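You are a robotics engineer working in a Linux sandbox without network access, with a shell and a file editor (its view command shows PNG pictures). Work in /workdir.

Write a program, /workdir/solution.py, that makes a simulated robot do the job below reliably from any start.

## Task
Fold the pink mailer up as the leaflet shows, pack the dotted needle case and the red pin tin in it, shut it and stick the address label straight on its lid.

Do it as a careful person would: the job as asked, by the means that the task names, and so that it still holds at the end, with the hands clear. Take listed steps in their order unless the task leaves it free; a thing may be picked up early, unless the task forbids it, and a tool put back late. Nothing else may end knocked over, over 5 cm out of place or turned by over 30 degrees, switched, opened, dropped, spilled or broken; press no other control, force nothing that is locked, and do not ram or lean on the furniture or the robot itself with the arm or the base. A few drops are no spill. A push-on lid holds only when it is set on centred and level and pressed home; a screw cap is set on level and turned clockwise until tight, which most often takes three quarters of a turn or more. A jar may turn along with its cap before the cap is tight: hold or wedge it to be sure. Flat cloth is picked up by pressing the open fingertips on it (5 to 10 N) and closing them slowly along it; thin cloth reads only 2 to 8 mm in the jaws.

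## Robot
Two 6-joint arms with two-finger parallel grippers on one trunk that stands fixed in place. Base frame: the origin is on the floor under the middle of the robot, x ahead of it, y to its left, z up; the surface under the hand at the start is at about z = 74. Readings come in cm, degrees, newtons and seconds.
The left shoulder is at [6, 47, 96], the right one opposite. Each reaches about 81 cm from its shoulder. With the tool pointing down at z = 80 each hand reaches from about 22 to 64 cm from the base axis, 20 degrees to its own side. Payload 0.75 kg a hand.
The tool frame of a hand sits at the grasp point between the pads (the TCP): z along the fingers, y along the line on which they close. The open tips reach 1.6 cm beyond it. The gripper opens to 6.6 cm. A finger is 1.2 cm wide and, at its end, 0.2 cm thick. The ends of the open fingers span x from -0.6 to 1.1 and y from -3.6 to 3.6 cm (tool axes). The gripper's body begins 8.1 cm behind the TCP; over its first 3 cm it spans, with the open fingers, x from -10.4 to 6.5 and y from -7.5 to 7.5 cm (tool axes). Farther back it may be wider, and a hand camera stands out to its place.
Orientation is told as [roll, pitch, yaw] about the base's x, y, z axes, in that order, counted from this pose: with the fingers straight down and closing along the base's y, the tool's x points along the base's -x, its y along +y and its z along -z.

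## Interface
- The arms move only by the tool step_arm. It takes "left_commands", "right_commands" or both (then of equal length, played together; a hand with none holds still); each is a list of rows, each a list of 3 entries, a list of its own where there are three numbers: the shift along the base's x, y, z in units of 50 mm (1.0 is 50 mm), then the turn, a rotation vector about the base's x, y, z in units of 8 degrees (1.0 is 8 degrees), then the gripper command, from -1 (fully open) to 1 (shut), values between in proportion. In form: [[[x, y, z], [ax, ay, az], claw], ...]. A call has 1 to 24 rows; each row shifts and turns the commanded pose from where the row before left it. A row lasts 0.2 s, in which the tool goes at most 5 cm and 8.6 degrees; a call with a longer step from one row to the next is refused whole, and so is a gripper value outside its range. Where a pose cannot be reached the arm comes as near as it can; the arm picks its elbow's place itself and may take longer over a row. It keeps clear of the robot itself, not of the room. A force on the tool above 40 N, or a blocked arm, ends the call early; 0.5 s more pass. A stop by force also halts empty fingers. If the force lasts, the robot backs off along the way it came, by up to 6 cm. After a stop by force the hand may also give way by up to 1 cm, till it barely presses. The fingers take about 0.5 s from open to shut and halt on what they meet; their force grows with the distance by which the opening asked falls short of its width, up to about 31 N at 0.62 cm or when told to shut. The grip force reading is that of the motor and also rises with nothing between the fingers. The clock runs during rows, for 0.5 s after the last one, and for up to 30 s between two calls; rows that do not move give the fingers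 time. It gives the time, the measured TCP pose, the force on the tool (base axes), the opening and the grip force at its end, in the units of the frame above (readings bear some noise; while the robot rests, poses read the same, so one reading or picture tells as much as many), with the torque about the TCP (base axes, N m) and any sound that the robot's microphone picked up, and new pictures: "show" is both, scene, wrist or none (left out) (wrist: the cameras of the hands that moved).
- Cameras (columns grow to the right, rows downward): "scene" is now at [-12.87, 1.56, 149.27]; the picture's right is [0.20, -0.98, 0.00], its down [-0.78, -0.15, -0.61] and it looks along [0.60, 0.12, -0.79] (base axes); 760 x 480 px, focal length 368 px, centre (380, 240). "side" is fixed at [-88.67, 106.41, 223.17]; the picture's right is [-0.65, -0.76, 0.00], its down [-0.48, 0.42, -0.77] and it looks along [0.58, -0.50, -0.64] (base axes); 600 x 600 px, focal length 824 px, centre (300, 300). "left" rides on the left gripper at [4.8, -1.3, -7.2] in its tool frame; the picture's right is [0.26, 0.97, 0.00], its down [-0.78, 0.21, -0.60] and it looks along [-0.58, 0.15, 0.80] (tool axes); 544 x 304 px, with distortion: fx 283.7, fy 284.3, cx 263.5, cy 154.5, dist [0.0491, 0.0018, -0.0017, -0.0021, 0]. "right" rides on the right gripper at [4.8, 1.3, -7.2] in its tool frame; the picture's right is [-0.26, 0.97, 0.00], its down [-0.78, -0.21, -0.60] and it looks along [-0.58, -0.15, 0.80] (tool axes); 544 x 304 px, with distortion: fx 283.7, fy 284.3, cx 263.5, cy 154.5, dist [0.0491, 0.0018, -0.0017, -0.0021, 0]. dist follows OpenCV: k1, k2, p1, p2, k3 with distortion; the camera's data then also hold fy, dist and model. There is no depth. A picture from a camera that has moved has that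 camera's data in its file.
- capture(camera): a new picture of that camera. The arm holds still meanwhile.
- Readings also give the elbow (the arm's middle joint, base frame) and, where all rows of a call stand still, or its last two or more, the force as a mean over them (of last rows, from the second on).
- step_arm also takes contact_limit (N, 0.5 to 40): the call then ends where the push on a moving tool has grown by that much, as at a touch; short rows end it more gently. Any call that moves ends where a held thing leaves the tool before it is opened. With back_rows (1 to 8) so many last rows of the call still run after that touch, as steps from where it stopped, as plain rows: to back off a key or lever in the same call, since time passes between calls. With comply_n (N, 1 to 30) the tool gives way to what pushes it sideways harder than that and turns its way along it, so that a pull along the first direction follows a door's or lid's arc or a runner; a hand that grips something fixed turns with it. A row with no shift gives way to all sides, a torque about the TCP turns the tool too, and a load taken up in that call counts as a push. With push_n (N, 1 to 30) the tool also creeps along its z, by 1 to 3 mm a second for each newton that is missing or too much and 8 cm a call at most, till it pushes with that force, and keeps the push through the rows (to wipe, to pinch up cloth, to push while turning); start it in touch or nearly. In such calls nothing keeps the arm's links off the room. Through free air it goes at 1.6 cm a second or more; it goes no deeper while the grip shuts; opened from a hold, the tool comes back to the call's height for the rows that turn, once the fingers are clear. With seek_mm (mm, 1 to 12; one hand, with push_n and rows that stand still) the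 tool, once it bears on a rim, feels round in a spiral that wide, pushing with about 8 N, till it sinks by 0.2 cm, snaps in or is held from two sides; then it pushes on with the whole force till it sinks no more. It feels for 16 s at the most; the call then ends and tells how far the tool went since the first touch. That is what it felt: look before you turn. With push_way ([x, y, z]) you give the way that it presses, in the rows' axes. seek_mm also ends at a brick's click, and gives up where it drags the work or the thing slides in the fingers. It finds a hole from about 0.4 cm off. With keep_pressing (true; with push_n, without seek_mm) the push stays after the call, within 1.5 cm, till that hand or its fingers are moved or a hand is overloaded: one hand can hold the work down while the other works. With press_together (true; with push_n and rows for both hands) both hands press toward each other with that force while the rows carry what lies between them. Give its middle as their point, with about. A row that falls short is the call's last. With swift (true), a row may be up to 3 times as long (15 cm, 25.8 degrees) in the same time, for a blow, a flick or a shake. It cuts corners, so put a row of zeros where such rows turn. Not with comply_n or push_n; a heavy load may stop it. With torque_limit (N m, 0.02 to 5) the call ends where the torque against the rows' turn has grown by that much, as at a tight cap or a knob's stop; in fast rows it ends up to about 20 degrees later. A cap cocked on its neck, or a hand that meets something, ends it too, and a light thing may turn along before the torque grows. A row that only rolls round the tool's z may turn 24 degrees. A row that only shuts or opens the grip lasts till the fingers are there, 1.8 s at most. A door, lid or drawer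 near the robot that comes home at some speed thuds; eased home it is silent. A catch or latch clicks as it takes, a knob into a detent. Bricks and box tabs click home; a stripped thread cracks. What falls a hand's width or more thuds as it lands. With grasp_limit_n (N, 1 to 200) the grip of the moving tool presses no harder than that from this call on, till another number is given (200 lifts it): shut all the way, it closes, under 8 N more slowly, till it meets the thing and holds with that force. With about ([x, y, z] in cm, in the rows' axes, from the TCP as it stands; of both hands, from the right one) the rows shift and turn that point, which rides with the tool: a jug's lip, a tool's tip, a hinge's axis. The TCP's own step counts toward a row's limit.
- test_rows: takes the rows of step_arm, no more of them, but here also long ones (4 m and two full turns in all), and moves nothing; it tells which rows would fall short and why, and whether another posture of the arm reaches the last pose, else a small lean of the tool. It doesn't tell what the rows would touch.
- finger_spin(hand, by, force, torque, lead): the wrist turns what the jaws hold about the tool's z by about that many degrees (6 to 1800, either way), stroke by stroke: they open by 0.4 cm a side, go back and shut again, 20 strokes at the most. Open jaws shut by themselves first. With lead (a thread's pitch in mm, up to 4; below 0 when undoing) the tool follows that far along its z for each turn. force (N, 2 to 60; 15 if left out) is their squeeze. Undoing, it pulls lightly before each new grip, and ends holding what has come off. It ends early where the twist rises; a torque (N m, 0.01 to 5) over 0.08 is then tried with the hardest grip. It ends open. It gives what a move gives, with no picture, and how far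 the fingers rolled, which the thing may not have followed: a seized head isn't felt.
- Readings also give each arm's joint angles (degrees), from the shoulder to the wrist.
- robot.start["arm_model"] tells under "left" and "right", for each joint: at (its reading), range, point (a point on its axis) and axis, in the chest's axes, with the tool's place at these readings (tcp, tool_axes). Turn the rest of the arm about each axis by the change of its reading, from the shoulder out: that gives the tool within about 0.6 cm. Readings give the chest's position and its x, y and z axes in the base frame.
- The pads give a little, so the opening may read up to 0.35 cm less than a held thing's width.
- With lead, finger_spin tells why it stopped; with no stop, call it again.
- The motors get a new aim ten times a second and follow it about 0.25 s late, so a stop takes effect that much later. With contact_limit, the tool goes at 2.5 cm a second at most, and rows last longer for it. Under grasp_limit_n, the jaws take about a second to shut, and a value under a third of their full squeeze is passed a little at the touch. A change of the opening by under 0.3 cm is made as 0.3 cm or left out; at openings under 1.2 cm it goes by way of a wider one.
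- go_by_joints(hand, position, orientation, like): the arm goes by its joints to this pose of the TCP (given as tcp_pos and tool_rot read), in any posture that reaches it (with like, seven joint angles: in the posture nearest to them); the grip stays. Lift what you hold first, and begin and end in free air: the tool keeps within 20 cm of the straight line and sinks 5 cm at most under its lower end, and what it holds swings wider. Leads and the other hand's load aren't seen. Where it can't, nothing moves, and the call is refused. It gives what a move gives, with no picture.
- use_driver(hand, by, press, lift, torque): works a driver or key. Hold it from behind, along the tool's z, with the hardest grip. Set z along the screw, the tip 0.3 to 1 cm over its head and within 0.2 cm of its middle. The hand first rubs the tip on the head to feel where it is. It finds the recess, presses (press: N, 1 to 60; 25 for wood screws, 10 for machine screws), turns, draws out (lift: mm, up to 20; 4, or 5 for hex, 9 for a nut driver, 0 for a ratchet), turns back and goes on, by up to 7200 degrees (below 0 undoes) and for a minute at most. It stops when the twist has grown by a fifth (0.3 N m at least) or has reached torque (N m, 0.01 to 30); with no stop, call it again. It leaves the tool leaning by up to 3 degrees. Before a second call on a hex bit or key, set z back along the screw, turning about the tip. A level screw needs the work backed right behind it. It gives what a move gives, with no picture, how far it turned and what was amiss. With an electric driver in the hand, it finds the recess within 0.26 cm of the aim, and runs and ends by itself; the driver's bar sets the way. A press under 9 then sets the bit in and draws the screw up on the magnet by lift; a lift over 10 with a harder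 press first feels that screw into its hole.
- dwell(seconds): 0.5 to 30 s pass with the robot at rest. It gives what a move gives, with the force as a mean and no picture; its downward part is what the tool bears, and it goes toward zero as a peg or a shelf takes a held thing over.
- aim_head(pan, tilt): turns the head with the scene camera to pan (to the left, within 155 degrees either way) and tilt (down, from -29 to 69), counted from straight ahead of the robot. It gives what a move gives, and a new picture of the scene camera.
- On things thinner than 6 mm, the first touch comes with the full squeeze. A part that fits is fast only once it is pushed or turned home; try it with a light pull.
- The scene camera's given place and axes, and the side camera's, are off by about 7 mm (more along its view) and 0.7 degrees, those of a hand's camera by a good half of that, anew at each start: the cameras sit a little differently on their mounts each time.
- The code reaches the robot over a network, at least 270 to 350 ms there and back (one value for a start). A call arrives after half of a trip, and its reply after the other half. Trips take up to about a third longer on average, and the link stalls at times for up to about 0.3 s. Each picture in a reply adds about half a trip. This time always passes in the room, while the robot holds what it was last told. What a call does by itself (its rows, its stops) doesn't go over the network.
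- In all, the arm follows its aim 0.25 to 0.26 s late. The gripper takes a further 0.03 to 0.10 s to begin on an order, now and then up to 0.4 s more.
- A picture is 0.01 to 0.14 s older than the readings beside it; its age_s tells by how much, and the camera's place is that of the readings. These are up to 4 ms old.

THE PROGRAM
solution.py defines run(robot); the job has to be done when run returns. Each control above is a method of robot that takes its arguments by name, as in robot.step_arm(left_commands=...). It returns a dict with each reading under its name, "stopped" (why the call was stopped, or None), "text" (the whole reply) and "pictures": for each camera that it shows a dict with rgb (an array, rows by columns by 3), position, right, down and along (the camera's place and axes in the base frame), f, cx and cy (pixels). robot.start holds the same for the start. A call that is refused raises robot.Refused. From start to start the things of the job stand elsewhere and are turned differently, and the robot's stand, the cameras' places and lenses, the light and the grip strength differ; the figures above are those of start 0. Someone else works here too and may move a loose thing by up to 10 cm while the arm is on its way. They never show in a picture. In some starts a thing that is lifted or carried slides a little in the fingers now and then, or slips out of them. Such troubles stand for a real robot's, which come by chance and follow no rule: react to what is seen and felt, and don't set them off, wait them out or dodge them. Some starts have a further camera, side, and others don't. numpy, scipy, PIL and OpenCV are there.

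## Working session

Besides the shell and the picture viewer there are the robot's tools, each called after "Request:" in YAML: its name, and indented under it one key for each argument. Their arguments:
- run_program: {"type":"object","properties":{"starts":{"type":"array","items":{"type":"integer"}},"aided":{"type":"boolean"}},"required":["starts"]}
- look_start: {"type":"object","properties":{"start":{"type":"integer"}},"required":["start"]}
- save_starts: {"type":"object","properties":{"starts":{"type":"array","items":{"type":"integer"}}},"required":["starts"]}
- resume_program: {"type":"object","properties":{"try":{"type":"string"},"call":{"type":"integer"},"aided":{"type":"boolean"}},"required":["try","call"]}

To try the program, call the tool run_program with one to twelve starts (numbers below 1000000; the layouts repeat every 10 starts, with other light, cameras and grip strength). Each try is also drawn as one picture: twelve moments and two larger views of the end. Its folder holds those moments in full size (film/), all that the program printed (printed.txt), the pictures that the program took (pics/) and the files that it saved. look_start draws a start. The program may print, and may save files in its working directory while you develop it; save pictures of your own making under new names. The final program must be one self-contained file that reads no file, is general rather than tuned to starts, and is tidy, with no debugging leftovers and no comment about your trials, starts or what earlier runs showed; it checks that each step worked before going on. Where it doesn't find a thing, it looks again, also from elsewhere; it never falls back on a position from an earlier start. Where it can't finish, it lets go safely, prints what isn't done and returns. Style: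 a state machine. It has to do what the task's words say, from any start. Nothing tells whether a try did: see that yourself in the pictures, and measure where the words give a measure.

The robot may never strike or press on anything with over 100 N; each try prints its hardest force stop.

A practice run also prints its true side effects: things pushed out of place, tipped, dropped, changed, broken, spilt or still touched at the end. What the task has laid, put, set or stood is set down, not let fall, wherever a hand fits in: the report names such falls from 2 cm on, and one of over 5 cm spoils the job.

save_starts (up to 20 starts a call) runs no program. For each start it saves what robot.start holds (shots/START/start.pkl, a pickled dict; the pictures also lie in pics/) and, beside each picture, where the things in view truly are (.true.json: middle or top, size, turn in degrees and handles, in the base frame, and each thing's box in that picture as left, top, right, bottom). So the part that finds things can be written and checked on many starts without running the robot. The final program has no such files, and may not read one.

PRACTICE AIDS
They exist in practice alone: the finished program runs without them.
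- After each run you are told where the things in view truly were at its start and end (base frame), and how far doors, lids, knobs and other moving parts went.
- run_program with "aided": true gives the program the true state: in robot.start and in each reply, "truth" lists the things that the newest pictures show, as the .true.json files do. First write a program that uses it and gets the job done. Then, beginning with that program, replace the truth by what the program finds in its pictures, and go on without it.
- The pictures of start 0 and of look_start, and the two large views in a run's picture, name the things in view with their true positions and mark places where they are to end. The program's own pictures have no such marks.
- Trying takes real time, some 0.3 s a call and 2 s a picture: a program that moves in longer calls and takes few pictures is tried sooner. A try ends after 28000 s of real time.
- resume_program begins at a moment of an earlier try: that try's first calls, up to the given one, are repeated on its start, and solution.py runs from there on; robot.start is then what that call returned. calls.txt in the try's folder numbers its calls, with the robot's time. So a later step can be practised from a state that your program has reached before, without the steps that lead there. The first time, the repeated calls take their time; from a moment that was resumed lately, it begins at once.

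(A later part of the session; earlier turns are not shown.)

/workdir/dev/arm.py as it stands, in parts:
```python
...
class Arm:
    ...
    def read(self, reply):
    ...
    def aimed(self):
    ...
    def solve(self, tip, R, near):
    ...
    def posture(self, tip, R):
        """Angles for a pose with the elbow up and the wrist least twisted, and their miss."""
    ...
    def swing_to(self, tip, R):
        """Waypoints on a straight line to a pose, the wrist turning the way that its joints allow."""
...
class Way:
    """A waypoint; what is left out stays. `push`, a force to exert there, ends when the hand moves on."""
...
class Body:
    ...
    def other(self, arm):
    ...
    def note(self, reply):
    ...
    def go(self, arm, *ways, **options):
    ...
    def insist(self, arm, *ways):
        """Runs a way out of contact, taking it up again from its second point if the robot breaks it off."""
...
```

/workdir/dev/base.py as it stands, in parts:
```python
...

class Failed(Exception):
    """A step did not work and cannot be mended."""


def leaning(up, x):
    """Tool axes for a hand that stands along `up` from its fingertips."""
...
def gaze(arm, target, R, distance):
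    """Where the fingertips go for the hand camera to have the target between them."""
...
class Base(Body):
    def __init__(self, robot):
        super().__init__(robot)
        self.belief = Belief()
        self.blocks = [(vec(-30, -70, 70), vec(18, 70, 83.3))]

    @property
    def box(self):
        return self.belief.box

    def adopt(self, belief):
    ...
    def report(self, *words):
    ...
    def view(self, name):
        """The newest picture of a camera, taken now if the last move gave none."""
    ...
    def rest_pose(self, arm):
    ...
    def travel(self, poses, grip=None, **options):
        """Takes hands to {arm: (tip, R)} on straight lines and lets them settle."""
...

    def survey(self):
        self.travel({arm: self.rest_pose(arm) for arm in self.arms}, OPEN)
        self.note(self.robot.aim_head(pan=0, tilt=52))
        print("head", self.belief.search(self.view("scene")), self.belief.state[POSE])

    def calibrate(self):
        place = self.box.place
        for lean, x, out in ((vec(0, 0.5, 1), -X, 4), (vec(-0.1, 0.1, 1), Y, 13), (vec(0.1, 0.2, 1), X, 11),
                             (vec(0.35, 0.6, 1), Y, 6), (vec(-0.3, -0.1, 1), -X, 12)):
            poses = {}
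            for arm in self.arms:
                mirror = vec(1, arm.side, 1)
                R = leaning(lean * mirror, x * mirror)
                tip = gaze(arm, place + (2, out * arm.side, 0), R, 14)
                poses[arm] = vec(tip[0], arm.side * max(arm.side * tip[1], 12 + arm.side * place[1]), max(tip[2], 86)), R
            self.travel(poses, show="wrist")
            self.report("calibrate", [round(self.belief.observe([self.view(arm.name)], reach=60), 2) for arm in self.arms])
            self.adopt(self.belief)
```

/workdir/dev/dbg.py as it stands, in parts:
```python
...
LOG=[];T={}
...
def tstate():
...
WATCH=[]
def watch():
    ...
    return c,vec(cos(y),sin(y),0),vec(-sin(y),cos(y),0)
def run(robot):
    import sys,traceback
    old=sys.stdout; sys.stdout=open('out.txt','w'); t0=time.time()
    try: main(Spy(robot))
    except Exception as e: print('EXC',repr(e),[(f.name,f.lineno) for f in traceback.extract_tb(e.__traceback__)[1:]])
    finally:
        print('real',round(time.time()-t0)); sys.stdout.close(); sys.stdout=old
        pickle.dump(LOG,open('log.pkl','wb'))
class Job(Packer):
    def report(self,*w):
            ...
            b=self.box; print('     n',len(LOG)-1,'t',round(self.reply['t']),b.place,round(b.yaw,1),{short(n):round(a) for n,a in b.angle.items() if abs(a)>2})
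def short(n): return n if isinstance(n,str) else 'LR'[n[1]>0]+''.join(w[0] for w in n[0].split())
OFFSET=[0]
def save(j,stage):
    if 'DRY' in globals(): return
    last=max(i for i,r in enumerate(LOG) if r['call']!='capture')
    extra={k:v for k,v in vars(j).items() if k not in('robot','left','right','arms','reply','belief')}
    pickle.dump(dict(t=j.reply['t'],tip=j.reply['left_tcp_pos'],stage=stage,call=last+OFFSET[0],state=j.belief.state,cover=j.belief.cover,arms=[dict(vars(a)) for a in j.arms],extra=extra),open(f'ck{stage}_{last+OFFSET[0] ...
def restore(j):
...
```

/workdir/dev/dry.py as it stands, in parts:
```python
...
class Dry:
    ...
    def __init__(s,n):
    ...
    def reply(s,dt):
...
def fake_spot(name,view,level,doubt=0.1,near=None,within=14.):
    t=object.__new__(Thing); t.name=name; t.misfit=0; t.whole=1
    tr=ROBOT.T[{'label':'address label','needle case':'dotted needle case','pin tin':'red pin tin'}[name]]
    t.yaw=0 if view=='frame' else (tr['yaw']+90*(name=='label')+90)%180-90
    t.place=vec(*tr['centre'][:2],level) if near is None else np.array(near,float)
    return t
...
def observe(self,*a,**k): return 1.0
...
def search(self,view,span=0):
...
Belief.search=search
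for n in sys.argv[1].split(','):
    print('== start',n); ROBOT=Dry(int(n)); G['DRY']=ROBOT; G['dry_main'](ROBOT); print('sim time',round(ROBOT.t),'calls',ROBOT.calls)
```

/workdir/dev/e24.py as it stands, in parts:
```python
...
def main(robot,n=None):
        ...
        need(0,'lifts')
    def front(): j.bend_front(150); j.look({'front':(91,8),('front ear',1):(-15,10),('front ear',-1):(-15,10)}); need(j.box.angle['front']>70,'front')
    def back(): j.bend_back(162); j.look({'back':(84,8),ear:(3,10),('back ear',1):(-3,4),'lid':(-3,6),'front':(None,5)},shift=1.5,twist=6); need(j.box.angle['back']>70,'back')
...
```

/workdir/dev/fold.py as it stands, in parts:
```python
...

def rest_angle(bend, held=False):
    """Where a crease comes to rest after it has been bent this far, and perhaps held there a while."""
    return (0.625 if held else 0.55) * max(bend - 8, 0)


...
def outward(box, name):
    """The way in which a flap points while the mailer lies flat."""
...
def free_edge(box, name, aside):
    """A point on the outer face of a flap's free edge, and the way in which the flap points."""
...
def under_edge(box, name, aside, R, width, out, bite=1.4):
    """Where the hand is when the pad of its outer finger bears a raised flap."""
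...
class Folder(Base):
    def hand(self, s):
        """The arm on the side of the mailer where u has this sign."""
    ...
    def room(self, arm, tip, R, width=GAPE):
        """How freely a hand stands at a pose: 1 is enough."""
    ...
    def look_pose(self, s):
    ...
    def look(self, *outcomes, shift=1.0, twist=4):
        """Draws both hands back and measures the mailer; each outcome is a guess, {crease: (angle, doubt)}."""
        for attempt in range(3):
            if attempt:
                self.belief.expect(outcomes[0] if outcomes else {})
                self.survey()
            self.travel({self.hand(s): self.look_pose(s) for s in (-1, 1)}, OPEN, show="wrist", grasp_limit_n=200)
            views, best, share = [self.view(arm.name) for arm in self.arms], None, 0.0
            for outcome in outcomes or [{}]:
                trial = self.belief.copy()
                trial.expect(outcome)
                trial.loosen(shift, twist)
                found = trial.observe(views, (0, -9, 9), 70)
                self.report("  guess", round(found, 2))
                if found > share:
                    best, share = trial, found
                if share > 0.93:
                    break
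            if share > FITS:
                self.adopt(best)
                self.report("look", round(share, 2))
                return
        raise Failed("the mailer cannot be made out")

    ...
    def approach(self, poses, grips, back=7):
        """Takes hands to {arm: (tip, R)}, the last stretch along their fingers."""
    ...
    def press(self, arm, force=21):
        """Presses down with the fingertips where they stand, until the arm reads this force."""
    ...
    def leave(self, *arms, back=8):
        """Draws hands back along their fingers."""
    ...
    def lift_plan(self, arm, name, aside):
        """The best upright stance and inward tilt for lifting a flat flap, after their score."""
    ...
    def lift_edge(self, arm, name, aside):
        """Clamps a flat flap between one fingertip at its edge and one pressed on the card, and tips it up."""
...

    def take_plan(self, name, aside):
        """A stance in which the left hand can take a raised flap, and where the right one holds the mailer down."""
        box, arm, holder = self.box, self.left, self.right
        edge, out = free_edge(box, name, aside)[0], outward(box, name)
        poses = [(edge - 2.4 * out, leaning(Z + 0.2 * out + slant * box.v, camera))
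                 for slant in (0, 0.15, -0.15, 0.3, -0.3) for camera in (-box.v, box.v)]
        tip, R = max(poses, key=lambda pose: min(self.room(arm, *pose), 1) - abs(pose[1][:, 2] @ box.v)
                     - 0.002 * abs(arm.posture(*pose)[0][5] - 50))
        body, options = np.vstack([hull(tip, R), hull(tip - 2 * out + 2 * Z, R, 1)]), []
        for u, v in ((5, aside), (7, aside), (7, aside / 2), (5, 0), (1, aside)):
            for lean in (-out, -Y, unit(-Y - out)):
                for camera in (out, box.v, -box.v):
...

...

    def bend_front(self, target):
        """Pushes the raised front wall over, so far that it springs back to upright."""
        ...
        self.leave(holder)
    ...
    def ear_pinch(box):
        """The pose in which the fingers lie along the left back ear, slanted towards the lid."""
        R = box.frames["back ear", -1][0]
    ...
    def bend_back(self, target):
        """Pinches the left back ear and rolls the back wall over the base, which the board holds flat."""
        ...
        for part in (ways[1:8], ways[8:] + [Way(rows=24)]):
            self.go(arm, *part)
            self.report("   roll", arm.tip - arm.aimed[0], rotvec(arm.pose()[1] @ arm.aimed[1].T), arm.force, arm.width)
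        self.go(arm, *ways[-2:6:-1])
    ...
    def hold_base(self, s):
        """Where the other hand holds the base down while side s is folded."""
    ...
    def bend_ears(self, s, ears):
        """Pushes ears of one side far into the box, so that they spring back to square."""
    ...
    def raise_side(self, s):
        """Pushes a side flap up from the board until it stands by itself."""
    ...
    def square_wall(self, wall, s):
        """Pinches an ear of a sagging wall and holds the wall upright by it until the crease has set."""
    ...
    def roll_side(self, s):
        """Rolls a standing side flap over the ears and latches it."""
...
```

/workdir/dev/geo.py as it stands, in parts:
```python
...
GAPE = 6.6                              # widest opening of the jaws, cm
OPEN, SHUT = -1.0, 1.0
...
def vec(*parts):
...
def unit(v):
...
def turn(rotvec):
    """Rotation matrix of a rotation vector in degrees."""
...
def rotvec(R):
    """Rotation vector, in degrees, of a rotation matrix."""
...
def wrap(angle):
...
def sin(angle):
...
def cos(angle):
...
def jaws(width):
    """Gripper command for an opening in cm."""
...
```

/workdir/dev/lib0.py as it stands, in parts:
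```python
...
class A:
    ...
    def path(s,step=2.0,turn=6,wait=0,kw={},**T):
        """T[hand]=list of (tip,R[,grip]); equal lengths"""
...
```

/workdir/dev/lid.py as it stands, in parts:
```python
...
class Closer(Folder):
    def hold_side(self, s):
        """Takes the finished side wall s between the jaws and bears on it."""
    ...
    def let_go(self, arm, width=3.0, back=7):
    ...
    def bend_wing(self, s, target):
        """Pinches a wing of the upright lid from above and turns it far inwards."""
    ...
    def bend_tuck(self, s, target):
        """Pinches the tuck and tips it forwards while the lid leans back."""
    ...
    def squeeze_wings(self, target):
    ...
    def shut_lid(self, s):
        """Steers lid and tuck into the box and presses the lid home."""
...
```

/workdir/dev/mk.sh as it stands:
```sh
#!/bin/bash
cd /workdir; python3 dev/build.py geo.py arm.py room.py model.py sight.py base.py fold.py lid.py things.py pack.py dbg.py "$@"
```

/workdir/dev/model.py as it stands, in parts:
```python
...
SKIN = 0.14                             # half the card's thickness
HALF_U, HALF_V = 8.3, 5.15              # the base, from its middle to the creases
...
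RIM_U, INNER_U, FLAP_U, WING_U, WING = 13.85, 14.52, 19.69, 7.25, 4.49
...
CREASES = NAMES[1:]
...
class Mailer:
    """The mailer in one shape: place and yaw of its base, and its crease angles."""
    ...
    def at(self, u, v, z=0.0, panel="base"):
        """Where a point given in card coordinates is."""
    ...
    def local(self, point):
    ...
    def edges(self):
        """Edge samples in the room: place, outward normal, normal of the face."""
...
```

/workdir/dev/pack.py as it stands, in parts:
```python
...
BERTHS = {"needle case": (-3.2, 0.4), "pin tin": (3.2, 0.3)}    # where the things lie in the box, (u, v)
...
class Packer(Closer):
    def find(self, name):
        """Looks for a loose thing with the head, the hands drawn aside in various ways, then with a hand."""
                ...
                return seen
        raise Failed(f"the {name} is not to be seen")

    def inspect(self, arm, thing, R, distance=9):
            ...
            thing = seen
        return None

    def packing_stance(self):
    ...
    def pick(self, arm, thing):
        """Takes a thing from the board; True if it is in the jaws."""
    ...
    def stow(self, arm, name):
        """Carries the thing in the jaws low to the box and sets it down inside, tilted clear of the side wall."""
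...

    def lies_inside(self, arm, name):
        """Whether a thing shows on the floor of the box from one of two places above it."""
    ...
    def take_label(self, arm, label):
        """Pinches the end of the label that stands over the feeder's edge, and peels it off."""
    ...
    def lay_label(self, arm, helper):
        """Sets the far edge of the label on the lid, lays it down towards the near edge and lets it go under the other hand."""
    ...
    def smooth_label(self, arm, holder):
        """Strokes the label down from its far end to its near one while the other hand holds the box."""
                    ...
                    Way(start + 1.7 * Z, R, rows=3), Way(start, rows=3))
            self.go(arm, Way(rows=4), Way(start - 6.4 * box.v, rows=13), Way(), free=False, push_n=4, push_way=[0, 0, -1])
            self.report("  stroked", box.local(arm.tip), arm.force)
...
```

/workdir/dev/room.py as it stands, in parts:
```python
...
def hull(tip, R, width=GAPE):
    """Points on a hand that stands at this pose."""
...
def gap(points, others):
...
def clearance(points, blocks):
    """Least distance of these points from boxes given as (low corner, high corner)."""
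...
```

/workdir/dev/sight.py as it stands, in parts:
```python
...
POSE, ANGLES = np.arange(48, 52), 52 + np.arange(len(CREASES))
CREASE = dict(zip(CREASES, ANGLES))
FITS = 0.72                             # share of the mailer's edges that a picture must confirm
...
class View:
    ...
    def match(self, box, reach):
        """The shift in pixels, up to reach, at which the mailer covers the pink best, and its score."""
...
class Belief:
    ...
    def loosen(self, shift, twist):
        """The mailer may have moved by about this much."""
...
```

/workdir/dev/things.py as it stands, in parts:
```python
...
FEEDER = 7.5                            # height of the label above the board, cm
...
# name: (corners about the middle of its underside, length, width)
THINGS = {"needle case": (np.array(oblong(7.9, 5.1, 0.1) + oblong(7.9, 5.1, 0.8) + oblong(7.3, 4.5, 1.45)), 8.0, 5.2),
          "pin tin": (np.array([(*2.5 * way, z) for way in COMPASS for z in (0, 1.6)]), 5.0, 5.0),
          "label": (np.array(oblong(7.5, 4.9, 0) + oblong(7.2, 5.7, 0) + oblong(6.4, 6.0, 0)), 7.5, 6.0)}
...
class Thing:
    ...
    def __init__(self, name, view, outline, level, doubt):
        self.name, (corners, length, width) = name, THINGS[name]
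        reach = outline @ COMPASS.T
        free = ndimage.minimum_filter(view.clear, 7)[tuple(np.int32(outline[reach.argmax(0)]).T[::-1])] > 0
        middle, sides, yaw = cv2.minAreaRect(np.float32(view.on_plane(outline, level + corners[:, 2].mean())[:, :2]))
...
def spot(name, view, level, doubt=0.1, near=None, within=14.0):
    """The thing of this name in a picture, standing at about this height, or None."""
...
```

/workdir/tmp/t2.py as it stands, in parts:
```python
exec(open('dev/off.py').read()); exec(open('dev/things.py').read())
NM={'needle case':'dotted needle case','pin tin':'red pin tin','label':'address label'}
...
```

View /workdir/tmp/a.png

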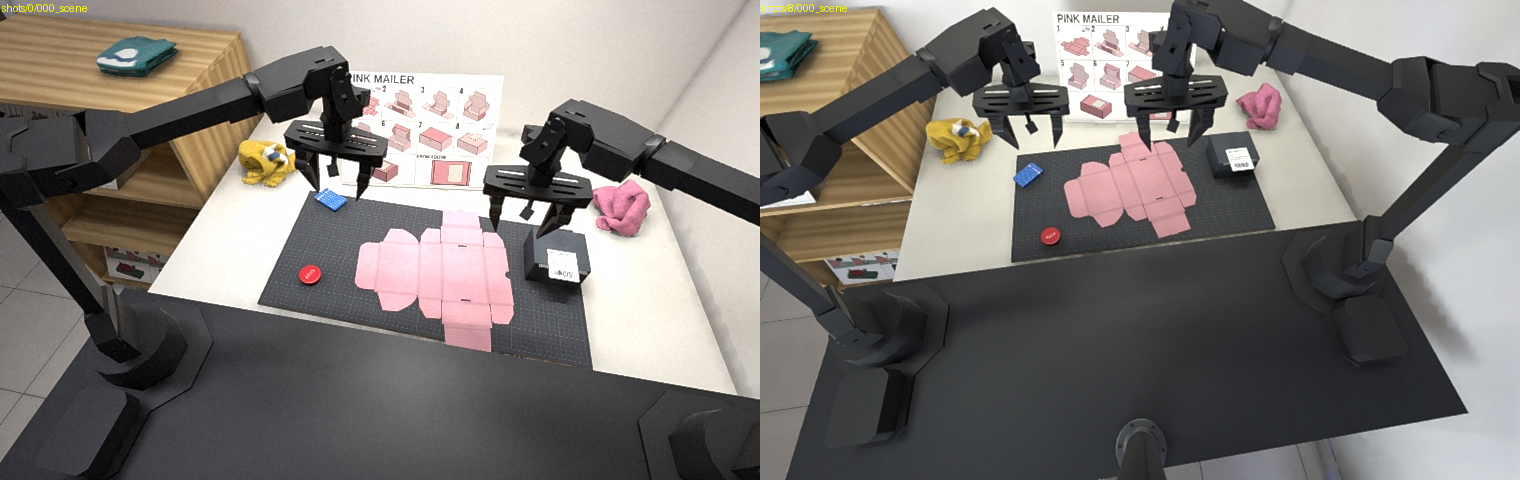

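```bash
cd /workdir/dev; cp -r /workdir/dev /workdir/tmp/dev_054; python3 - <<'E'
import re
def sub(f,a,b,n=1):
    s=open(f).read(); assert s.count(a)>=1,(f,a); open(f,'w').write(s.replace(a,b) if n==0 else s.replace(a,b,n))
def between(f,a,b,new):
    s=open(f).read(); i=s.index(a); j=s.index(b,i) if b else len(s); open(f,'w').write(s[:i]+new+s[j:])

# ---- base
between('base.py','    def survey(self):',None,'''    def survey(self):
        """Finds the mailer with the head, the hands drawn aside."""
        self.travel({arm: self.rest_pose(arm) for arm in self.arms}, OPEN)
        for pan, tilt in ((0, 52), (12, 58), (-12, 46)):
            self.note(self.robot.aim_head(pan=pan, tilt=tilt))
            share = self.belief.search(self.view("scene"))
            self.report("head", round(share, 2), self.belief.state[POSE])
            if share > FITS:
                return True
        return False

    def calibrate(self):
        """Shows the mailer to both hand cameras in several postures, which tells the errors of arms and cameras."""
        place, shares = np.clip(self.box.place, (30, -7, 0), (41, 7, 200)), []
        for lean, x, out in ((vec(0, 0.5, 1), -X, 4), (vec(-0.1, 0.1, 1), Y, 13), (vec(0.1, 0.2, 1), X, 11),
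                             (vec(0.35, 0.6, 1), Y, 6), (vec(-0.3, -0.1, 1), -X, 12)):
            poses = {}
            for arm in self.arms:
                mirror = vec(1, arm.side, 1)
                R = leaning(lean * mirror, x * mirror)
                tip = gaze(arm, place + (2, out * arm.side, 0), R, 14)
                poses[arm] = vec(tip[0], arm.side * max(arm.side * tip[1], 12 + arm.side * place[1]), max(tip[2], 86)), R
            self.travel(poses, show="wrist")
            shares.append([self.belief.observe([self.view(arm.name)], reach=60) for arm in self.arms])
            self.adopt(self.belief)
        self.report("calibrate", np.array(shares).T.ravel())
        return (np.array(shares) > FITS).sum(0).min() >= 3
''')

# ---- fold: general take and drag
between('fold.py','    def take_plan(self','    def bend_front','''    def route(self, goal):
        """Poses, (place, yaw), through which the mailer slides to a place, its lid away from the robot, clear of things."""
        box, twist = self.box, wrap(SQUARE - self.box.yaw)
        card, stops = box.local(box.edges()[0][::3]), [(box.place, box.yaw)]
        blocks = self.blocks + [(vec(goal[0] + 28, -70, 70), vec(120, 70, 100))]
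        shifts = np.array([(x, y, 0) for x in np.arange(-6, 6.1, 0.5) for y in np.arange(-10, 10.1, 0.5)])
        for k in np.linspace(0, 1, max(int(abs(twist) / 12), 3) + 1):
            yaw, places = box.yaw + k * twist, box.place + k * (goal - box.place) + shifts
            cost = (crowding(places[:, None] + card @ turn(Z * yaw).T, blocks, self.things)
                    + 0.004 * (shifts ** 2).sum(1) + 0.004 * ((places - stops[-1][0]) ** 2).sum(1))
            stops.append((places[cost.argmin()], yaw))
        return stops[1:-1] + [(goal, box.yaw + twist)]

    def carried(self, tip, R, stop):
        """Where a hand that holds the mailer is once the mailer has come to (place, yaw)."""
        Q = turn(Z * (stop[1] - self.box.yaw))
        return stop[0] + Q @ (tip - self.box.place), Q @ R

    def reached(self, arm, tip, R, stops):
        """The first stops of a route, as far as a hand that holds the mailer at this pose can follow it."""
        q = arm.posture(tip, R)[0]
        for k, stop in enumerate(stops):
            pose = self.carried(tip, R, stop)
            q, miss = arm.solve(*pose, q)
            if miss > 0.1 or np.abs(q[:, None] - arm.limits).min() < 2 or clearance(hull(*pose, 1), self.blocks) < 1:
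                return stops[:k]
        return stops

    def take_plan(self, arm, name, aside, stops):
        """The best stance for taking a raised flap, and how much of a route the hand can follow in it."""
        edge, out = free_edge(self.box, name, aside)[0], outward(self.box, name)
        tip, along, options = edge - 2.4 * out + 2 * Z, np.cross(out, Z), []
        for slant in (0, 0.15, -0.15, 0.3, -0.3):
            for camera in (-along, along):
                R = leaning(Z + 0.2 * out + slant * along, camera)
                part = self.reached(arm, tip - 2 * out, R, stops)
                options.append((min(self.room(arm, tip, R), 1) + len(part) / len(stops) - abs(slant)
                                - 0.001 * np.linalg.norm(rotvec(R @ arm.aimed[1].T)), R, part))
        return max(options, key=lambda option: option[0])[1:]

    def hold_plan(self, arm, name, aside, R):
        """Where the other hand holds the mailer down while this one takes a flap."""
        box, holder, options = self.box, self.other(arm), []
        edge, out = free_edge(box, name, aside)[0], outward(box, name)
        body = np.vstack([hull(edge - 2.4 * out - 5 * R[:, 2], R), hull(edge - 2.4 * out, R), hull(edge - 4.4 * out + 2 * Z, R, 1)])
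        spots = [(0, 9), (0, 16), (5, 16), (-5, 16)] if name == "front" else [
            (-name[1] * u, v) for u, v in ((5, aside), (7, aside), (7, aside / 2), (5, 0), (7, -3), (1, aside))]
        for rank, (u, v) in enumerate(spots):
            for lean in (-out, holder.side * Y, unit(holder.side * Y - 1.01 * out)):
                for camera in (out, np.cross(out, Z), np.cross(Z, out)):
                    tip, axes = box.at(u, v, SKIN), leaning(Z + 0.47 * lean, camera)
                    apart = gap(body, np.vstack([hull(tip, axes, 0), hull(tip - 7 * axes[:, 2], axes, 0)]))
                    options.append((min(apart, 4) + 3 * min(self.room(holder, tip, axes, 0), 1) - 0.08 * rank, (tip, axes)))
        return max(options, key=lambda option: option[0])[1]

    def take_flap(self, arm, name, aside, R):
        """Takes a raised flap between the jaws, turning it nearly upright."""
        box, holder, out, ways = self.box, self.other(arm), outward(self.box, name), []
        for k, width in zip(np.linspace(0, 1, 6), (4.5, 4.5, 3.5, 2.5, 1.7, 1.2)):
            angle = box.angle[name] + k * (76 - box.angle[name])
            bent = box.bent({name: angle - 36 * k, ("rim", name[1]): 12 * k, ("outer", name[1]): 24 * k}
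                            if name[0] == "inner" else {name: angle})
            ways.append(Way(under_edge(bent, name, aside, R, width, out, 2.2) - 0.15 * out, R, jaws(width), rows=3))
        start = ways[0].tip + 1.1 * out
        self.travel({arm: (start - 5 * R[:, 2], R)}, jaws(4.5))
        self.approach({arm: (start, R), holder: self.hold_plan(arm, name, aside, R)}, {arm: jaws(4.5), holder: SHUT}, 5)
        self.press(holder)
        self.go(arm, *ways, free=False)
        self.grip(arm, SHUT)
        self.leave(holder, back=7)
        self.travel({holder: (holder.aimed[0] + vec(0, 8 * holder.side, 3), holder.aimed[1])})
        self.travel({holder: self.rest_pose(holder)})
        self.report("  take", arm.width)
        return 0.1 < arm.width < 0.7

    def drag(self, arm, stops):
        """Slides the mailer, held by one hand, through these (place, yaw)."""
        tip, R = arm.aimed
        ways = [Way(*self.carried(tip + 0.4 * Z, R, stop)) for stop in stops]
        self.belief.loosen(2, 8)
        self.go(arm, Way(tip + 0.4 * Z, rows=2), *ways, Way(ways[-1].tip - 0.4 * Z, rows=3), step=1.2, swing=4, holding=True)
        self.belief.state[POSE] = *stops[-1][0], wrap(stops[-1][1])

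''')
sub('fold.py','''def rest_angle(''','''SQUARE = -90                            # the mailer's yaw when its lid points away from the robot


def rest_angle(''')
sub('fold.py','''            self.go(arm, *part)
            self.report("   roll"''','''            self.go(arm, *part, holding=True)
            self.report("   roll"''')
sub('base.py','''vec(18, 70, 83.3))]
''','''vec(18, 70, 83.3))]
        self.things = []
''')
open('room.py','a').write('''

def crowding(cards, blocks, things):
    """How badly each set of points on the board runs into blocks and, less so, into loose things."""
    cost = sum(np.maximum(2 - np.maximum(low - cards, cards - high)[..., :2].max(-1).min(-1), 0) for low, high in blocks)
    for thing in things:
        cost = cost + 0.25 * np.maximum(thing.radius + 0.5 - np.linalg.norm(cards - thing.place, axis=-1).min(-1), 0)
    return cost
''')
sub('things.py','''        self.name, (corners, length, width) = name, THINGS[name]
''','''        self.name, (corners, length, width) = name, THINGS[name]
        self.radius = length / 2
''')
sub('pack.py','''        raise Failed(f"the {name} is not to be seen")
''','''        return None
''')
sub('pack.py','Way(start - 6.4 * box.v, rows=13)','Way(start - 8 * box.v, rows=16)')
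E
cat > job.py <<'E'

# ------------------------------------------------------- the state machine

MIDDLE = vec(35.5, -1.5)                # where both arms reach all round the mailer
EAR_HOLD = ("back ear", -1)


class Job(Packer):
    """Each state does one step, measures the outcome, and tells if it worked."""

    def get_bearings(self):
        if not self.survey():
            return False
        view, self.blocks = self.view("scene"), self.blocks[:1]
        self.things = [thing for thing in (spot(name, view, self.level) for name in BERTHS) if thing]
        label = spot("label", view, self.level + FEEDER) or self.find("label")
        if label is None:
            return False
        self.blocks.append((label.place + (-1.5, -6, -12), label.place + (10.5, 6, 0)))
        self.board = self.box.at(0, 7.35)
        self.report("things", label.place, [thing.place for thing in self.things])
        return self.calibrate()

    def station(self):
        """A place on the board for the flat mailer, near the middle, with room for a hand at its right flap."""
        def cost(place):
            there = Mailer(place, SQUARE, np.zeros(len(CREASES)))
            return (0.03 * abs(place[1] - MIDDLE[1]) + crowding(there.edges()[0], self.blocks, self.things)
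                    + max(6.3 - clearance(there.at(FLAP_U, 0)[None], self.blocks), 0))

        x = max(MIDDLE[0], self.board[0] - 10)
        return min((vec(x, y, self.box.place[2]) for y in np.arange(-9, 9, 0.5)), key=cost)

    def raised(self, name):
        return self.box.angle[name] + (self.box.angle["rim", name[1]] if name[0] == "inner" else 0) > 11

    def handle(self, stops):
        """The hand and the flap by which the mailer can be dragged farthest, the left back ear if that will do."""
        options = []
        for arm, name, aside in ((self.left, EAR_HOLD, 7.1), (self.left, ("inner", -1), 0), (self.right, ("inner", 1), 0),
                                 (self.left, "front", 3.2), (self.right, "front", 3.2), (self.left, ("inner", 1), 0)):
            lift = 4 if self.raised(name) else self.lift_plan(arm, name, aside)[0]
            share = len(self.take_plan(arm, name, aside, stops)[1]) / len(stops)
            options.append((min(lift, 3.6) + share, arm, name, aside))
            if lift > 3.6 and share == 1:
                break
        return max(options, key=lambda option: option[0])[1:]

    def place_mailer(self):
        goal = self.station()
        arm, name, aside = self.handle(self.route(goal))
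        self.report("place", goal, arm.name, name)
        if not self.raised(name) and not self.lift_edge(arm, name, aside):
            self.look()
            return False
        R, stops = self.take_plan(arm, name, aside, self.route(goal))
        taken = self.take_flap(arm, name, aside, R)
        if taken and stops:
            self.drag(arm, stops)
        self.grip(arm, jaws(4.5))
        self.leave(arm)
        self.look({name: (22, 8), ("outer", name[1]): (8, 6)} if name[0] == "inner" else {name: (43, 8)}, shift=1.5, twist=5)
        return self.box.angle[EAR_HOLD] > 25 and self.stands_at(goal, 3, 9)

    def stands_at(self, place, shift, twist):
        return np.linalg.norm((self.box.place - place)[:2]) < shift and abs(wrap(self.box.yaw - SQUARE)) < twist

    def lift_flaps(self):
        flaps = ((self.right, "front", 3.2), (self.right, ("inner", 1), 0), (self.left, ("inner", -1), 0))
        for arm, name, aside in flaps:
            if not self.raised(name):
                if not self.lift_edge(arm, name, aside):
                    break
                if name != "front":
                    self.travel({arm: self.look_pose(-arm.side)})
        self.look()
        return all(self.raised(name) for _, name, _ in flaps)

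    def fold_front(self):
        self.bend_front(150)
        self.look({"front": (91, 8), ("front ear", 1): (-15, 10), ("front ear", -1): (-15, 10)}, {"front": (None, 12)})
        return self.box.angle["front"] > 70

    def fold_back(self):
        self.bend_back(162)
        self.look({"back": (84, 8), EAR_HOLD: (3, 10), ("back ear", 1): (-3, 4), "lid": (-3, 6), "front": (None, 5)},
                  {"back": (None, 12), EAR_HOLD: (None, 10)}, shift=1.5, twist=6)
        return self.box.angle["back"] > 70

    def fold_ears(self, s):
        ears = [("back ear", s), ("front ear", s)]
        self.bend_ears(s, [ear for ear in ears if self.box.angle[ear] < 60])
        self.look({"back": (None, 4), "front": (None, 4), ("wing", s): (0, 4)})
        return min(self.box.angle[ear] for ear in ears) > 60

    def fold_side(self, s):
        creases = ("outer", s), ("rim", s), ("inner", s)
        for wall in ("back", "front"):
            if self.box.angle[wall] < 83:
                self.square_wall(wall, s)
        self.approach({self.hand(-s): self.hold_base(s)}, {self.hand(-s): SHUT}, 8)
        self.press(self.hand(-s))
        if self.box.angle["outer", s] < 35:
            self.raise_side(s)
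        clicked = self.roll_side(s)
        walls = {"back": (None, 4), "front": (None, 4), ("back ear", s): (90, 2), ("front ear", s): (90, 2)}
        latched, curled = dict(zip(creases, ((90, 2), (80, 2), (100, 2)))), {name: (48, 10) for name in creases}
        self.look(*[{**walls, **shape} for shape in ((latched, curled) if clicked else (curled, latched))], shift=1.5, twist=5)
        return clicked and min(self.box.angle[name] for name in creases) > 70

    def centre_box(self):
        goal = vec(max(MIDDLE[0], self.board[0] - 12), MIDDLE[1], self.box.place[2])
        if self.stands_at(goal, 2.2, 6):
            return True
        if self.hold_side(-1):
            self.drag(self.left, [(goal, SQUARE)])
        self.let_go(self.left)
        self.look()
        return self.stands_at(goal, 2.2, 6)

    def outside(self, name):
        """The thing of this name if it is seen outside the box."""
        thing = self.find(name)
        return thing if thing and (np.abs(self.box.local(thing.place)[:2]) > (HALF_U, HALF_V + 1)).any() else None

    def pack(self, name):
        arm, thing = self.left, self.outside(name)
        if thing is None:
            self.look()
            return self.lies_inside(arm, name)
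        if not self.pick(arm, thing):
            self.let_go(arm, GAPE, 9)
            return False
        self.load = arm.pose()
        self.stow(arm, name)
        self.load = None
        packed = self.lies_inside(arm, name) or self.outside(name) is None
        self.look()
        return packed

    def fold_wing(self, s):
        if self.hold_side(-s):
            self.bend_wing(s, 130)
            if s > 0 and self.box.angle["tuck"] < 35:
                self.bend_tuck(s, 100)
        self.let_go(self.hand(-s))
        self.look({"lid": (None, 6)})
        return self.box.angle["wing", s] > 55

    def fold_tuck(self):
        if self.box.angle["tuck"] < 35 or self.box.angle["lid"] > 15:
            if self.hold_side(-1):
                self.bend_tuck(1, 100)
            self.let_go(self.left)
            self.look({"lid": (None, 6)})
        return self.box.angle["tuck"] > 35 and self.box.angle["lid"] < 15

    def square_wings(self):
        self.squeeze_wings(162)
        self.look({"lid": (None, 8)}, shift=1.5, twist=5)
        return min(self.box.angle["wing", s] for s in (-1, 1)) > 86

    def shut_box(self):
        self.shut_lid(1)
        self.look({"lid": (88, 5), "tuck": (92, 2)}, {"lid": (52, 8), "tuck": (43, 10)}, shift=1.5, twist=5)
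        return self.box.angle["lid"] > 80

    def fetch_label(self):
        label = self.find("label")
        return label is not None and self.take_label(self.right, label)

    def stick_label(self):
        return self.lay_label(self.right, self.left)

    def finish_label(self):
        label = self.smooth_label(self.left, self.right)
        self.look()
        return (label is not None and abs((label.yaw - self.box.yaw) % 180 - 90) < 8
                and self.box.angle["lid"] > 80)

    def recover(self, keep):
        """Gets both hands clear after a stop, setting down what the left one carries; the right may keep its grip."""
        if self.load and self.left.width > 4:
            self.put_back(self.left, *self.load)
        self.load = None
        for arm in self.arms:
            grip = arm.grip if keep and arm is self.right else jaws(arm.width + 1.5)
            tip, R = arm.pose()
            rise = max(self.level + 12 - tip[2], 0)
            away = tip - min(rise, 6) * unit(Z - R[:, 2] * 2) * -1
            self.insist(arm, Way(push=np.zeros(3)), Way(grip=grip, rows=3), Way(away), Way(vec(*away[:2], tip[2] + rise)))
        if not keep:
            self.look({name: (None, 8) for name in CREASES}, shift=2, twist=6)

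    def run(self, state="get bearings"):
        """Goes through the states; gives the one that could not be done, or None."""
        while state:
            step, arguments, onward, back, tries = STATES[state]
            self.visits[state] += 1
            if self.visits[state] > tries:
                return state
            self.report("##", state)
            try:
                worked = step(self, *arguments)
            except (Stopped, self.robot.Refused) as stop:
                self.report("STOP", stop)
                self.recover(state == "stick the label on")
                worked = False
            state = onward if worked else back or state
            self.checkpoint(state)
        return None


# state: (step, its arguments, the next state, the state after a failure if not the same, tries)
STATES = {
    "get bearings": (Job.get_bearings, (), "place the mailer", None, 3),
    "place the mailer": (Job.place_mailer, (), "lift the flaps", None, 7),
    "lift the flaps": (Job.lift_flaps, (), "fold the front wall", None, 7),
    "fold the front wall": (Job.fold_front, (), "fold the back wall", "lift the flaps", 3),
    "fold the back wall": (Job.fold_back, (), "fold the left ears", None, 3),
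    "fold the left ears": (Job.fold_ears, (-1,), "fold the right ears", None, 3),
    "fold the right ears": (Job.fold_ears, (1,), "fold the left side", None, 3),
    "fold the left side": (Job.fold_side, (-1,), "fold the right side", None, 3),
    "fold the right side": (Job.fold_side, (1,), "centre the box", None, 3),
    "centre the box": (Job.centre_box, (), "pack the needle case", None, 5),
    "pack the needle case": (Job.pack, ("needle case",), "pack the pin tin", None, 6),
    "pack the pin tin": (Job.pack, ("pin tin",), "fold the left wing", None, 6),
    "fold the left wing": (Job.fold_wing, (-1,), "fold the right wing", None, 3),
    "fold the right wing": (Job.fold_wing, (1,), "fold the tuck", None, 3),
    "fold the tuck": (Job.fold_tuck, (), "square the wings", None, 6),
    "square the wings": (Job.square_wings, (), "shut the lid", None, 6),
    "shut the lid": (Job.shut_box, (), "fetch the label", "fold the tuck", 3),
    "fetch the label": (Job.fetch_label, (), "stick the label on", None, 4),
    "stick the label on": (Job.stick_label, (), "smooth the label", "fetch the label", 3),
    "smooth the label": (Job.finish_label, (), None, None, 2),
}
E
grep -n "def raise_side" -A22 fold.py | tail -12
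```

```text
373-                            (1 + k) * bent.frames[flap][0][:, 2] - out * (1 - k), rows=2))
374-        holder = self.hand(-s)
375-        self.approach({arm: (ways[0].tip + 1.0 * out, ways[0].R), holder: self.hold_base(s)}, {arm: OPEN, holder: SHUT}, 8)
376-        self.press(holder)
377-        for part in (ways[:4], ways[4:]):
378-            self.go(arm, *part, free=False)
379-            self.report("   raise", box.local(arm.tip) - box.local(arm.aimed[0]), arm.force)
380-        self.go(arm, *[Way(way.tip, way.R, way.grip) for way in ways[-2:4:-1]], Way(ways[5].tip + 0.5 * out + 4.5 * Z))
381-        self.belief.expect({("outer", s): (42, 5), ("rim", s): (5, 5), flap: (17, 5)})
382-
383-    def square_wall(self, wall, s):
384-        """Pinches an ear of a sagging wall and holds the wall upright by it until the crease has set."""
```

```bash
cd /workdir/dev; cat > ed.py <<'E'
def sub(f,a,b,n=1):
    f='/workdir/dev/'+f; s=open(f).read(); assert s.count(a)>=1,(f,a); assert n==0 or s.count(a)==1,(f,a,'many'); open(f,'w').write(s.replace(a,b))
def between(f,a,b,new):
    f='/workdir/dev/'+f; s=open(f).read(); i=s.index(a); j=s.index(b,i) if b else len(s); open(f,'w').write(s[:i]+new+s[j:])
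E
python3 - <<'E'
from ed import *
sub('job.py','''        self.approach({self.hand(-s): self.hold_base(s)}, {self.hand(-s): SHUT}, 8)
        self.press(self.hand(-s))
        if self.box.angle["outer", s] < 35:
            self.raise_side(s)
''','''        if self.box.angle["outer", s] < 35:
            self.raise_side(s)
        else:
            self.travel({self.hand(s): self.look_pose(s)})
            self.approach({self.hand(-s): self.hold_base(s)}, {self.hand(-s): SHUT}, 8)
            self.press(self.hand(-s))
''')
sub('lid.py','''        self.look({"lid": (88, 5), "tuck": (92, 2)}, {"lid": (52, 8), "tuck": (43, 10)}, shift=1.5, twist=5)
''','')
sub('job.py','''    def get_bearings(self):
''','''    def __init__(self, robot):
        super().__init__(robot)
        self.visits = dict.fromkeys(STATES, 0)
        self.board = None               # the middle of the board, which the flat mailer shows
        self.carrying = self.labelled = False

    def get_bearings(self):
''')
sub('job.py','''        self.load = arm.pose()
        self.stow(arm, name)
        self.load = None
''','''        self.carrying = True
        self.stow(arm, name)
        self.carrying = False
''')
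sub('job.py','self.carrying = self.labelled = False','self.carrying = False           # the left hand holds a thing\n        self.has_label = False          # the right hand holds the label')
between('job.py','    def fetch_label','    def finish_label','''    def fetch_label(self):
        if not self.has_label:
            label = self.find("label")
            self.has_label = label is not None and self.take_label(self.right, label)
        return self.has_label

    def stick_label(self):
        laid = self.lay_label(self.right, self.left)
        self.has_label = False
        return laid

''')
between('job.py','    def recover(self','# state: (step','''    def get_clear(self):
        """Sets down what the left hand carries, lets go of the mailer and draws both hands up."""
        if self.carrying and self.left.width > 4:
            self.set_aside(self.left)
        self.carrying = False
        for arm in self.arms:
            grip = SHUT if self.has_label and arm is self.right else jaws(arm.width + 1.5)
            tip, R = arm.pose()
            rise = max(self.level + 12 - tip[2], 0)
            away = tip + min(rise, 6) * unit(Z - 3 * R[:, 2])
            self.insist(arm, Way(push=np.zeros(3)), Way(grip=grip, rows=3), Way(away), Way(vec(*away[:2], tip[2] + rise)))

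    def work(self, state="get bearings"):
        """Goes through the states; gives the one that could not be done, or None."""
        stopped = False
        while state:
            step, arguments, onward, back, tries = STATES[state]
            self.visits[state] += 1
            if self.visits[state] > tries:
                break
            self.report("##", state)
            try:
                if stopped:
                    self.get_clear()
                    if self.board is not None and not self.has_label:
                        self.look({name: (None, 8) for name in CREASES}, shift=2, twist=6)
                stopped = False
                state = onward if step(self, *arguments) else back or state
            except (Stopped, self.robot.Refused) as stop:
                self.report("STOP", stop)
                stopped, state = True, back or state
            except Lost:
                break
            self.checkpoint(state, stopped)
        return state

    def retire(self):
        """Ends with both hands open, high up and to the sides."""
        self.has_label = False
        for _ in range(3):
            try:
                self.get_clear()
                self.travel({arm: self.rest_pose(arm) for arm in self.arms}, OPEN)
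                return
            except (Stopped, self.robot.Refused):
                continue


''')
open('job.py','a').write('''

def run(robot):
    job = Job(robot)
    stuck = job.work()
    job.retire()
    names = list(STATES)
    print("Not done: " + ", ".join(names[names.index(stuck):]) + "." if stuck else "The mailer is folded, packed, shut and labelled.")
''')
sub('base.py','''class Failed(Exception):
    """A step did not work and cannot be mended."""''','''class Lost(Exception):
    """The mailer cannot be made out from anywhere."""''')
sub('fold.py','raise Failed("the mailer cannot be made out")','raise Lost')
sub('pack.py','''    def lies_inside(self''','''    def set_aside(self, arm):
        """Sets the thing in the jaws down on the board beside the box."""
        tip, R, free = arm.tip, self.packing_stance(), self.box.at(-24, -1)
        high = tip[2] if self.box.local(tip)[0] < -20 else self.level + 8
        self.go(arm, Way(vec(*tip[:2], high), rows=3), *arm.swing_to(vec(*free[:2], high), R)[-1:],
                Way(free + 2 * Z), Way(free + 0.3 * Z, rows=4), Way(grip=OPEN, rows=4), step=2)

    def lies_inside(self''')
sub('pack.py','''        self.go(arm, Way(vec(*tip[:2], high), rows=3), *arm.swing_to(vec(*free[:2], high), R)[-1:],
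                Way(free + 2 * Z)''','''        self.go(arm, Way(vec(*tip[:2], high), rows=3))
        self.go(arm, *arm.swing_to(vec(*free[:2], high), R), Way(free + 2 * Z)''')
# dev wrapper
between('dbg.py','class Job(Packer):','def short','''class Dev(Job):
    def report(self,*w):
        if w[0]=='##':
            WATCH[:]=[v for k,v in (('needle','dotted needle case'),('pin tin','red pin tin'),('label','address label')) if k in w[1]]
            print('##',w[1],'n',len(LOG)-1+OFFSET[0],'t',round(self.reply['t'])); return
        print(*w, '|',tstate() if not WATCH or w[0]=='look' else watch()) if T else print(*w)
        if w[0]=='look':
            b=self.box; print('     n',len(LOG)-1+OFFSET[0],'t',round(self.reply['t']),b.place,round(b.yaw,1),{short(n):round(a) for n,a in b.angle.items() if abs(a)>2})
    def checkpoint(self,state,stopped):
        if not stopped and state: save(self,state)
def main(robot):
    j=Dev(robot); state=restore(j) or 'get bearings'
    if 'tweak' in globals(): state=tweak(j,state) or state
    stuck=j.work(state); j.retire(); print('END',stuck,{k:v for k,v in j.visits.items() if v>1},round(j.reply['t']))
dry_main=main
''')
sub('dbg.py',"open(f'ck{stage}_{last+OFFSET[0]}.pkl','wb')","open(f'ck_{last+OFFSET[0]:03}_{stage.replace(\" \",\"_\")}.pkl','wb')")
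sub('dbg.py',"extra={k:v for k,v in vars(j).items() if k not in('robot','left','right','arms','reply','belief')}","extra={k:v for k,v in vars(j).items() if k not in('robot','left','right','arms','reply','belief','things')}; extra['things']=[]")
E
sed -i 's/pack.py dbg.py/pack.py job.py dbg.py/' mk.sh
python3 - <<'E'
import sys; sys.path.insert(0,'/workdir/dev')
from ed import *
# dry robot: make the checks pass
sub('dry.py',"t.name=name; t.misfit=0; t.whole=1","t.name=name; t.misfit=0; t.whole=1; t.radius=THINGS[name][1]/2")
sub('dry.py',"for n in sys.argv[1].split(','):","""def force(name,before=None):
    f=getattr(Job,name)
    def g(self,*a,**k):
        f(self,*a,**k)
        if before: before(self,*a)
        return True
    setattr(Job,name,g)
def lifted(self,arm,name,aside): self.belief.state[CREASE[name]]=17+9*('ear' in name[0])
force('lift_edge',lifted)
for m in ('take_flap','roll_side','hold_side','pick'): force(m)
_bw=Job.bend_wing; _bt=Job.bend_tuck
def pinching(f):
    def g(self,*a): ROBOT.floor=.3; f(self,*a); ROBOT.floor=.2
    return g
for n in sys.argv[1].split(','):""")
sub('dry.py',"print('== start',n); ROBOT=Dry(int(n));","""print('== start',n); ROBOT=Dry(int(n.split(':')[0]))
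    if ':' in n:
        m=ROBOT.T['pink mailer']; y=float(n.split(':')[1]); b=ROBOT.T['black project board']['centre']; m['yaw']=y; m['centre']=[b[0]+7.35*sin(y),b[1]-7.35*cos(y),75]
    """.rstrip(' ')+'    ')
E
cat > d.sh <<'E'
#!/bin/bash
# d.sh starts [first state regex] : compact dry-run warnings
cd /workdir; python3 dev/dry.py $1 2>&1 | awk -v s="${2:-bearings}" '/^##/&&$0~s{p=1} /== start/{p=0;print;next} p||/rror|File/' | grep "\[[a-z_]*:\|==\|rror\|File\|^sim\|^END\|^place\|STOP${K:+\|$K}" | sed -E "s/[lr] finger-(front|tuck|lid|\('(rim|wing)', -?1\)) -?0\.[0-9] @[0-9]+;? ?//g; s/[lr] rail-tuck -?0\.[0-9] @[0-9]+;? ?//g; s/[lr] tips-table 0\.[0-9] @[0-9]+;? ?//g${X:+; $X}" | grep -v "\] *$" | uniq | cut -c1-${W:-170} | head -${N:-40}
E
cd ..; tail -5 dev/dry.py; dev/mk.sh; time dev/d.sh 0
```

```text
for n in sys.argv[1].split(','):
    print('== start',n); ROBOT=Dry(int(n.split(':')[0]))
    if ':' in n:
        m=ROBOT.T['pink mailer']; y=float(n.split(':')[1]); b=ROBOT.T['black project board']['centre']; m['yaw']=y; m['centre']=[b[0]+7.35*sin(y),b[1]-7.35*cos(y),75]
     G['DRY']=ROBOT; G['dry_main'](ROBOT); print('sim time',round(ROBOT.t),'calls',ROBOT.calls)
  File "/workdir/dev/dry.py", line 126
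IndentationError: unindent does not match any outer indentation level
real	0m0.043s
user	0m0.039s
sys	0m0.011s
```

```bash
cd /workdir; sed -i "s/^     G\['DRY'\]/    G['DRY']/" dev/dry.py; time dev/d.sh 0
```

```text
== start 0
place [35.5  1.5 75. ] left ('back ear', -1)
    [lift_edge:1048] hands 0.6 @3
    [insist:320] hands 0.6 @3
    [take_flap:1148] hands -0.9 @0
    [take_flap:1149] hands -0.8 @0
    [lift_edge:1053] r feeder 0.4 finger@1
    [lift_edge:1054] r feeder 0.4 finger@0
    [bend_front:1179] l finger-('back ear', -1) 0.4 @6
    [bend_front:1180] l finger-('back ear', -1) 0.4 @0
    [bend_front:1182] l finger-('back ear', -1) 0.4 @0
    [bend_front:1185] l finger-('back ear', -1) 0.4 @0; 
    [bend_front:1186] l finger-('back ear', -1) 0.4 @0
    [bend_back:1208] l rail-('inner', -1) 0.0 @6
    [bend_back:1210] l rail-('inner', -1) 0.5 @0
    [bend_ears:1246] l finger-('back ear', -1) 0.6 @2; r cube-('wing', 1) 0.2 @3; 
    [bend_ears:1249] l d405-('wing', -1) 0.3 @0
    [bend_ears:1246] l finger-('front ear', -1) 0.6 @0; l rail-('wing', -1) 0.3 @8
    [bend_ears:1246] l rail-('wing', -1) 0.0 @2; 
    [bend_ears:1249] l rail-('wing', -1) 0.0 @0
    [bend_ears:1242] r feeder -0.1 cube@3; l finger-('front ear', -1) 0.2 @4
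    [bend_ears:1244] l finger-('front ear', -1) 0.2 @0
    [bend_ears:1246] l finger-('front ear', -1) 0.2 @0
    [bend_ears:1246] l finger-('front ear', -1) 0.2 @0; r finger-('back ear', 1) 0.6 @2; l cube-('wing', -1) 0.2 @3; 
    [bend_ears:1249] r d405-('wing', 1) 0.3 @0; r feeder 0.4 rail@6
    [bend_ears:1246] l finger-('front ear', -1) 0.2 @8; r finger-('front ear', 1) 0.6 @0; r rail-('wing', 1) 0.3 @8
    [bend_ears:1246] r rail-('wing', 1) 0.0 @2
    [bend_ears:1249] r rail-('wing', 1) 0.0 @0
    [bend_ears:1251] l finger-('front ear', -1) 0.2 @0
    [raise_side:1266] r finger-('front ear', 1) 0.2 @4
    [raise_side:1267] r finger-('front ear', 1) 0.2 @0
    [raise_side:1269] r finger-('front ear', 1) 0.2 @0
    [raise_side:1269] r finger-('front ear', 1) 0.2 @0; hands 0.2 @5
    [roll_side:1332] r finger-('front ear', 1) 0.2 @0
    [roll_side:1334] r finger-('front ear', 1) 0.2 @0
    [roll_side:1336] l finger-('outer', -1) -0.0 @1
    [latch:1314] l finger-('outer', -1) -0.1 @1
    [latch:1320] l finger-('front ear', -1) 0.1 @0
    [insist:320] l finger-('front ear', -1) 0.1 @0
    [latch:1314] l finger-('outer', -1) -0.1 @1
real	0m55.358s
user	0m55.006s
sys	0m0.399s
```

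```bash
cd /workdir; nproc; cat > dev/da.sh <<'E'
#!/bin/bash
# da.sh starts... : parallel dry runs, only layout-dependent warnings
cd /workdir; for s in "$@"; do (OMP_NUM_THREADS=1 OPENBLAS_NUM_THREADS=1 python3 dev/dry.py $s > tmp/dry_$s.txt 2>&1) & done; wait
python3 - "$@" <<'P'
import sys,re
for s in sys.argv[1:]:
    st='';out={}
    print('==',s)
    for l in open(f'/workdir/tmp/dry_{s}.txt'):
        l=l.rstrip()
        if l.startswith('##'): st=' '.join(l.split()[1:-4]).replace('the ','').replace('fold ',''); continue
        if re.match(r'place|END|STOP|.*rror|  File',l): print('  ',l[:150]); continue
        m=re.match(r'\s+\[(\w+):(\d+)\] (.*)',l)
        if m:
            for w in m.group(3).split('; '):
                k=re.match(r'(hands|[lr] (?:feeder|plate|reach|limit|q5|table)) (-?[\d.]+) ?(.*)',w)
                if k and float(k[2])<0.45 and float(k[2])<out.get((st,m[1],k[1]),(9,))[0]: out[st,m[1],k[1]]=(float(k[2]),m[2],re.sub(r'\s+',' ',k[3])[:45])
    for k,v in out.items(): print('    ',*k,*v)
P
E
chmod +x dev/da.sh; time dev/da.sh 0 1 2 3 4 5 6 7 8 9
```

```text
2
== 0
   place [35.5  1.5 75. ] left ('back ear', -1)
   END None {} 870
     place mailer take_flap hands -0.9 1148 @0
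     lift flaps lift_edge r feeder 0.4 1053 finger@1
     right ears bend_ears r feeder -0.1 1242 cube@3
     left side raise_side hands 0.2 1269 @5
     right side raise_side r feeder 0.0 1266 finger@4
     right side raise_side hands 0.2 1269 @5
     stick label on insist r plate 0.1 320 rail@3
== 1
== 2
   place [35.5  5.5 75. ] left ('back ear', -1)
   END None {} 878
     left side raise_side hands 0.2 1269 @5
     right side raise_side hands 0.2 1269 @5
     fetch label take_label r plate -0.1 1719 rail@1
     stick label on insist r plate 0.1 320 rail@3
== 3
   place [35.5  5.  75. ] left ('back ear', -1)
   END None {} 867
     left side raise_side hands 0.2 1269 @5
     right side raise_side hands 0.2 1269 @5
     stick label on insist r plate 0.1 320 rail@3
== 4
   place [35.5  0.  75. ] left ('back ear', -1)
   END None {} 863
     left side raise_side hands 0.2 1269 @5
     right side raise_side hands 0.2 1269 @5
== 5
   place [36.8 -1.5 75. ] left ('inner', -1)
   place [36.8 -1.5 75. ] left ('back ear', -1)
   END None {'place the mailer': 2} 908
     left side raise_side hands 0.2 1269 @5
     right side raise_side hands 0.2 1269 @5
     stick label on insist r plate 0.1 320 rail@3
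== 6
   place [35.5 -0.5 75. ] left ('back ear', -1)
   END None {} 854
     left side raise_side hands 0.2 1269 @5
     right side raise_side hands 0.2 1269 @5
     fetch label take_label r plate 0.3 1719 rail@0
== 7
   place [35.5 -1.5 75. ] left ('back ear', -1)
   END None {} 848
     right ears bend_ears r feeder 0.3 1242 cube@3
     left side raise_side hands 0.2 1269 @5
     right side raise_side r feeder 0.4 1266 finger@4
     right side raise_side hands 0.2 1269 @5
== 8
   place [35.5 -4.  75. ] left ('back ear', -1)
   END None {} 872
     place mailer lift_edge hands -1.0 1053 @0
     place mailer insist hands -0.8 320 @3
     place mailer take_flap hands -1.0 1148 @0
     left side raise_side hands 0.2 1269 @5
     right side raise_side hands 0.2 1269 @5
     stick label on insist r plate 0.1 320 rail@3
== 9
   place [37.5 -1.5 75. ] left ('back ear', -1)
   END None {} 877
     right ears bend_ears r feeder -0.7 1242 rail@3
     left side raise_side hands 0.2 1269 @5
     right side raise_side hands 0.2 1269 @5
     stick label on insist r plate 0.1 320 rail@3
real	7m40.529s
user	14m33.811s
sys	0m11.140s
```

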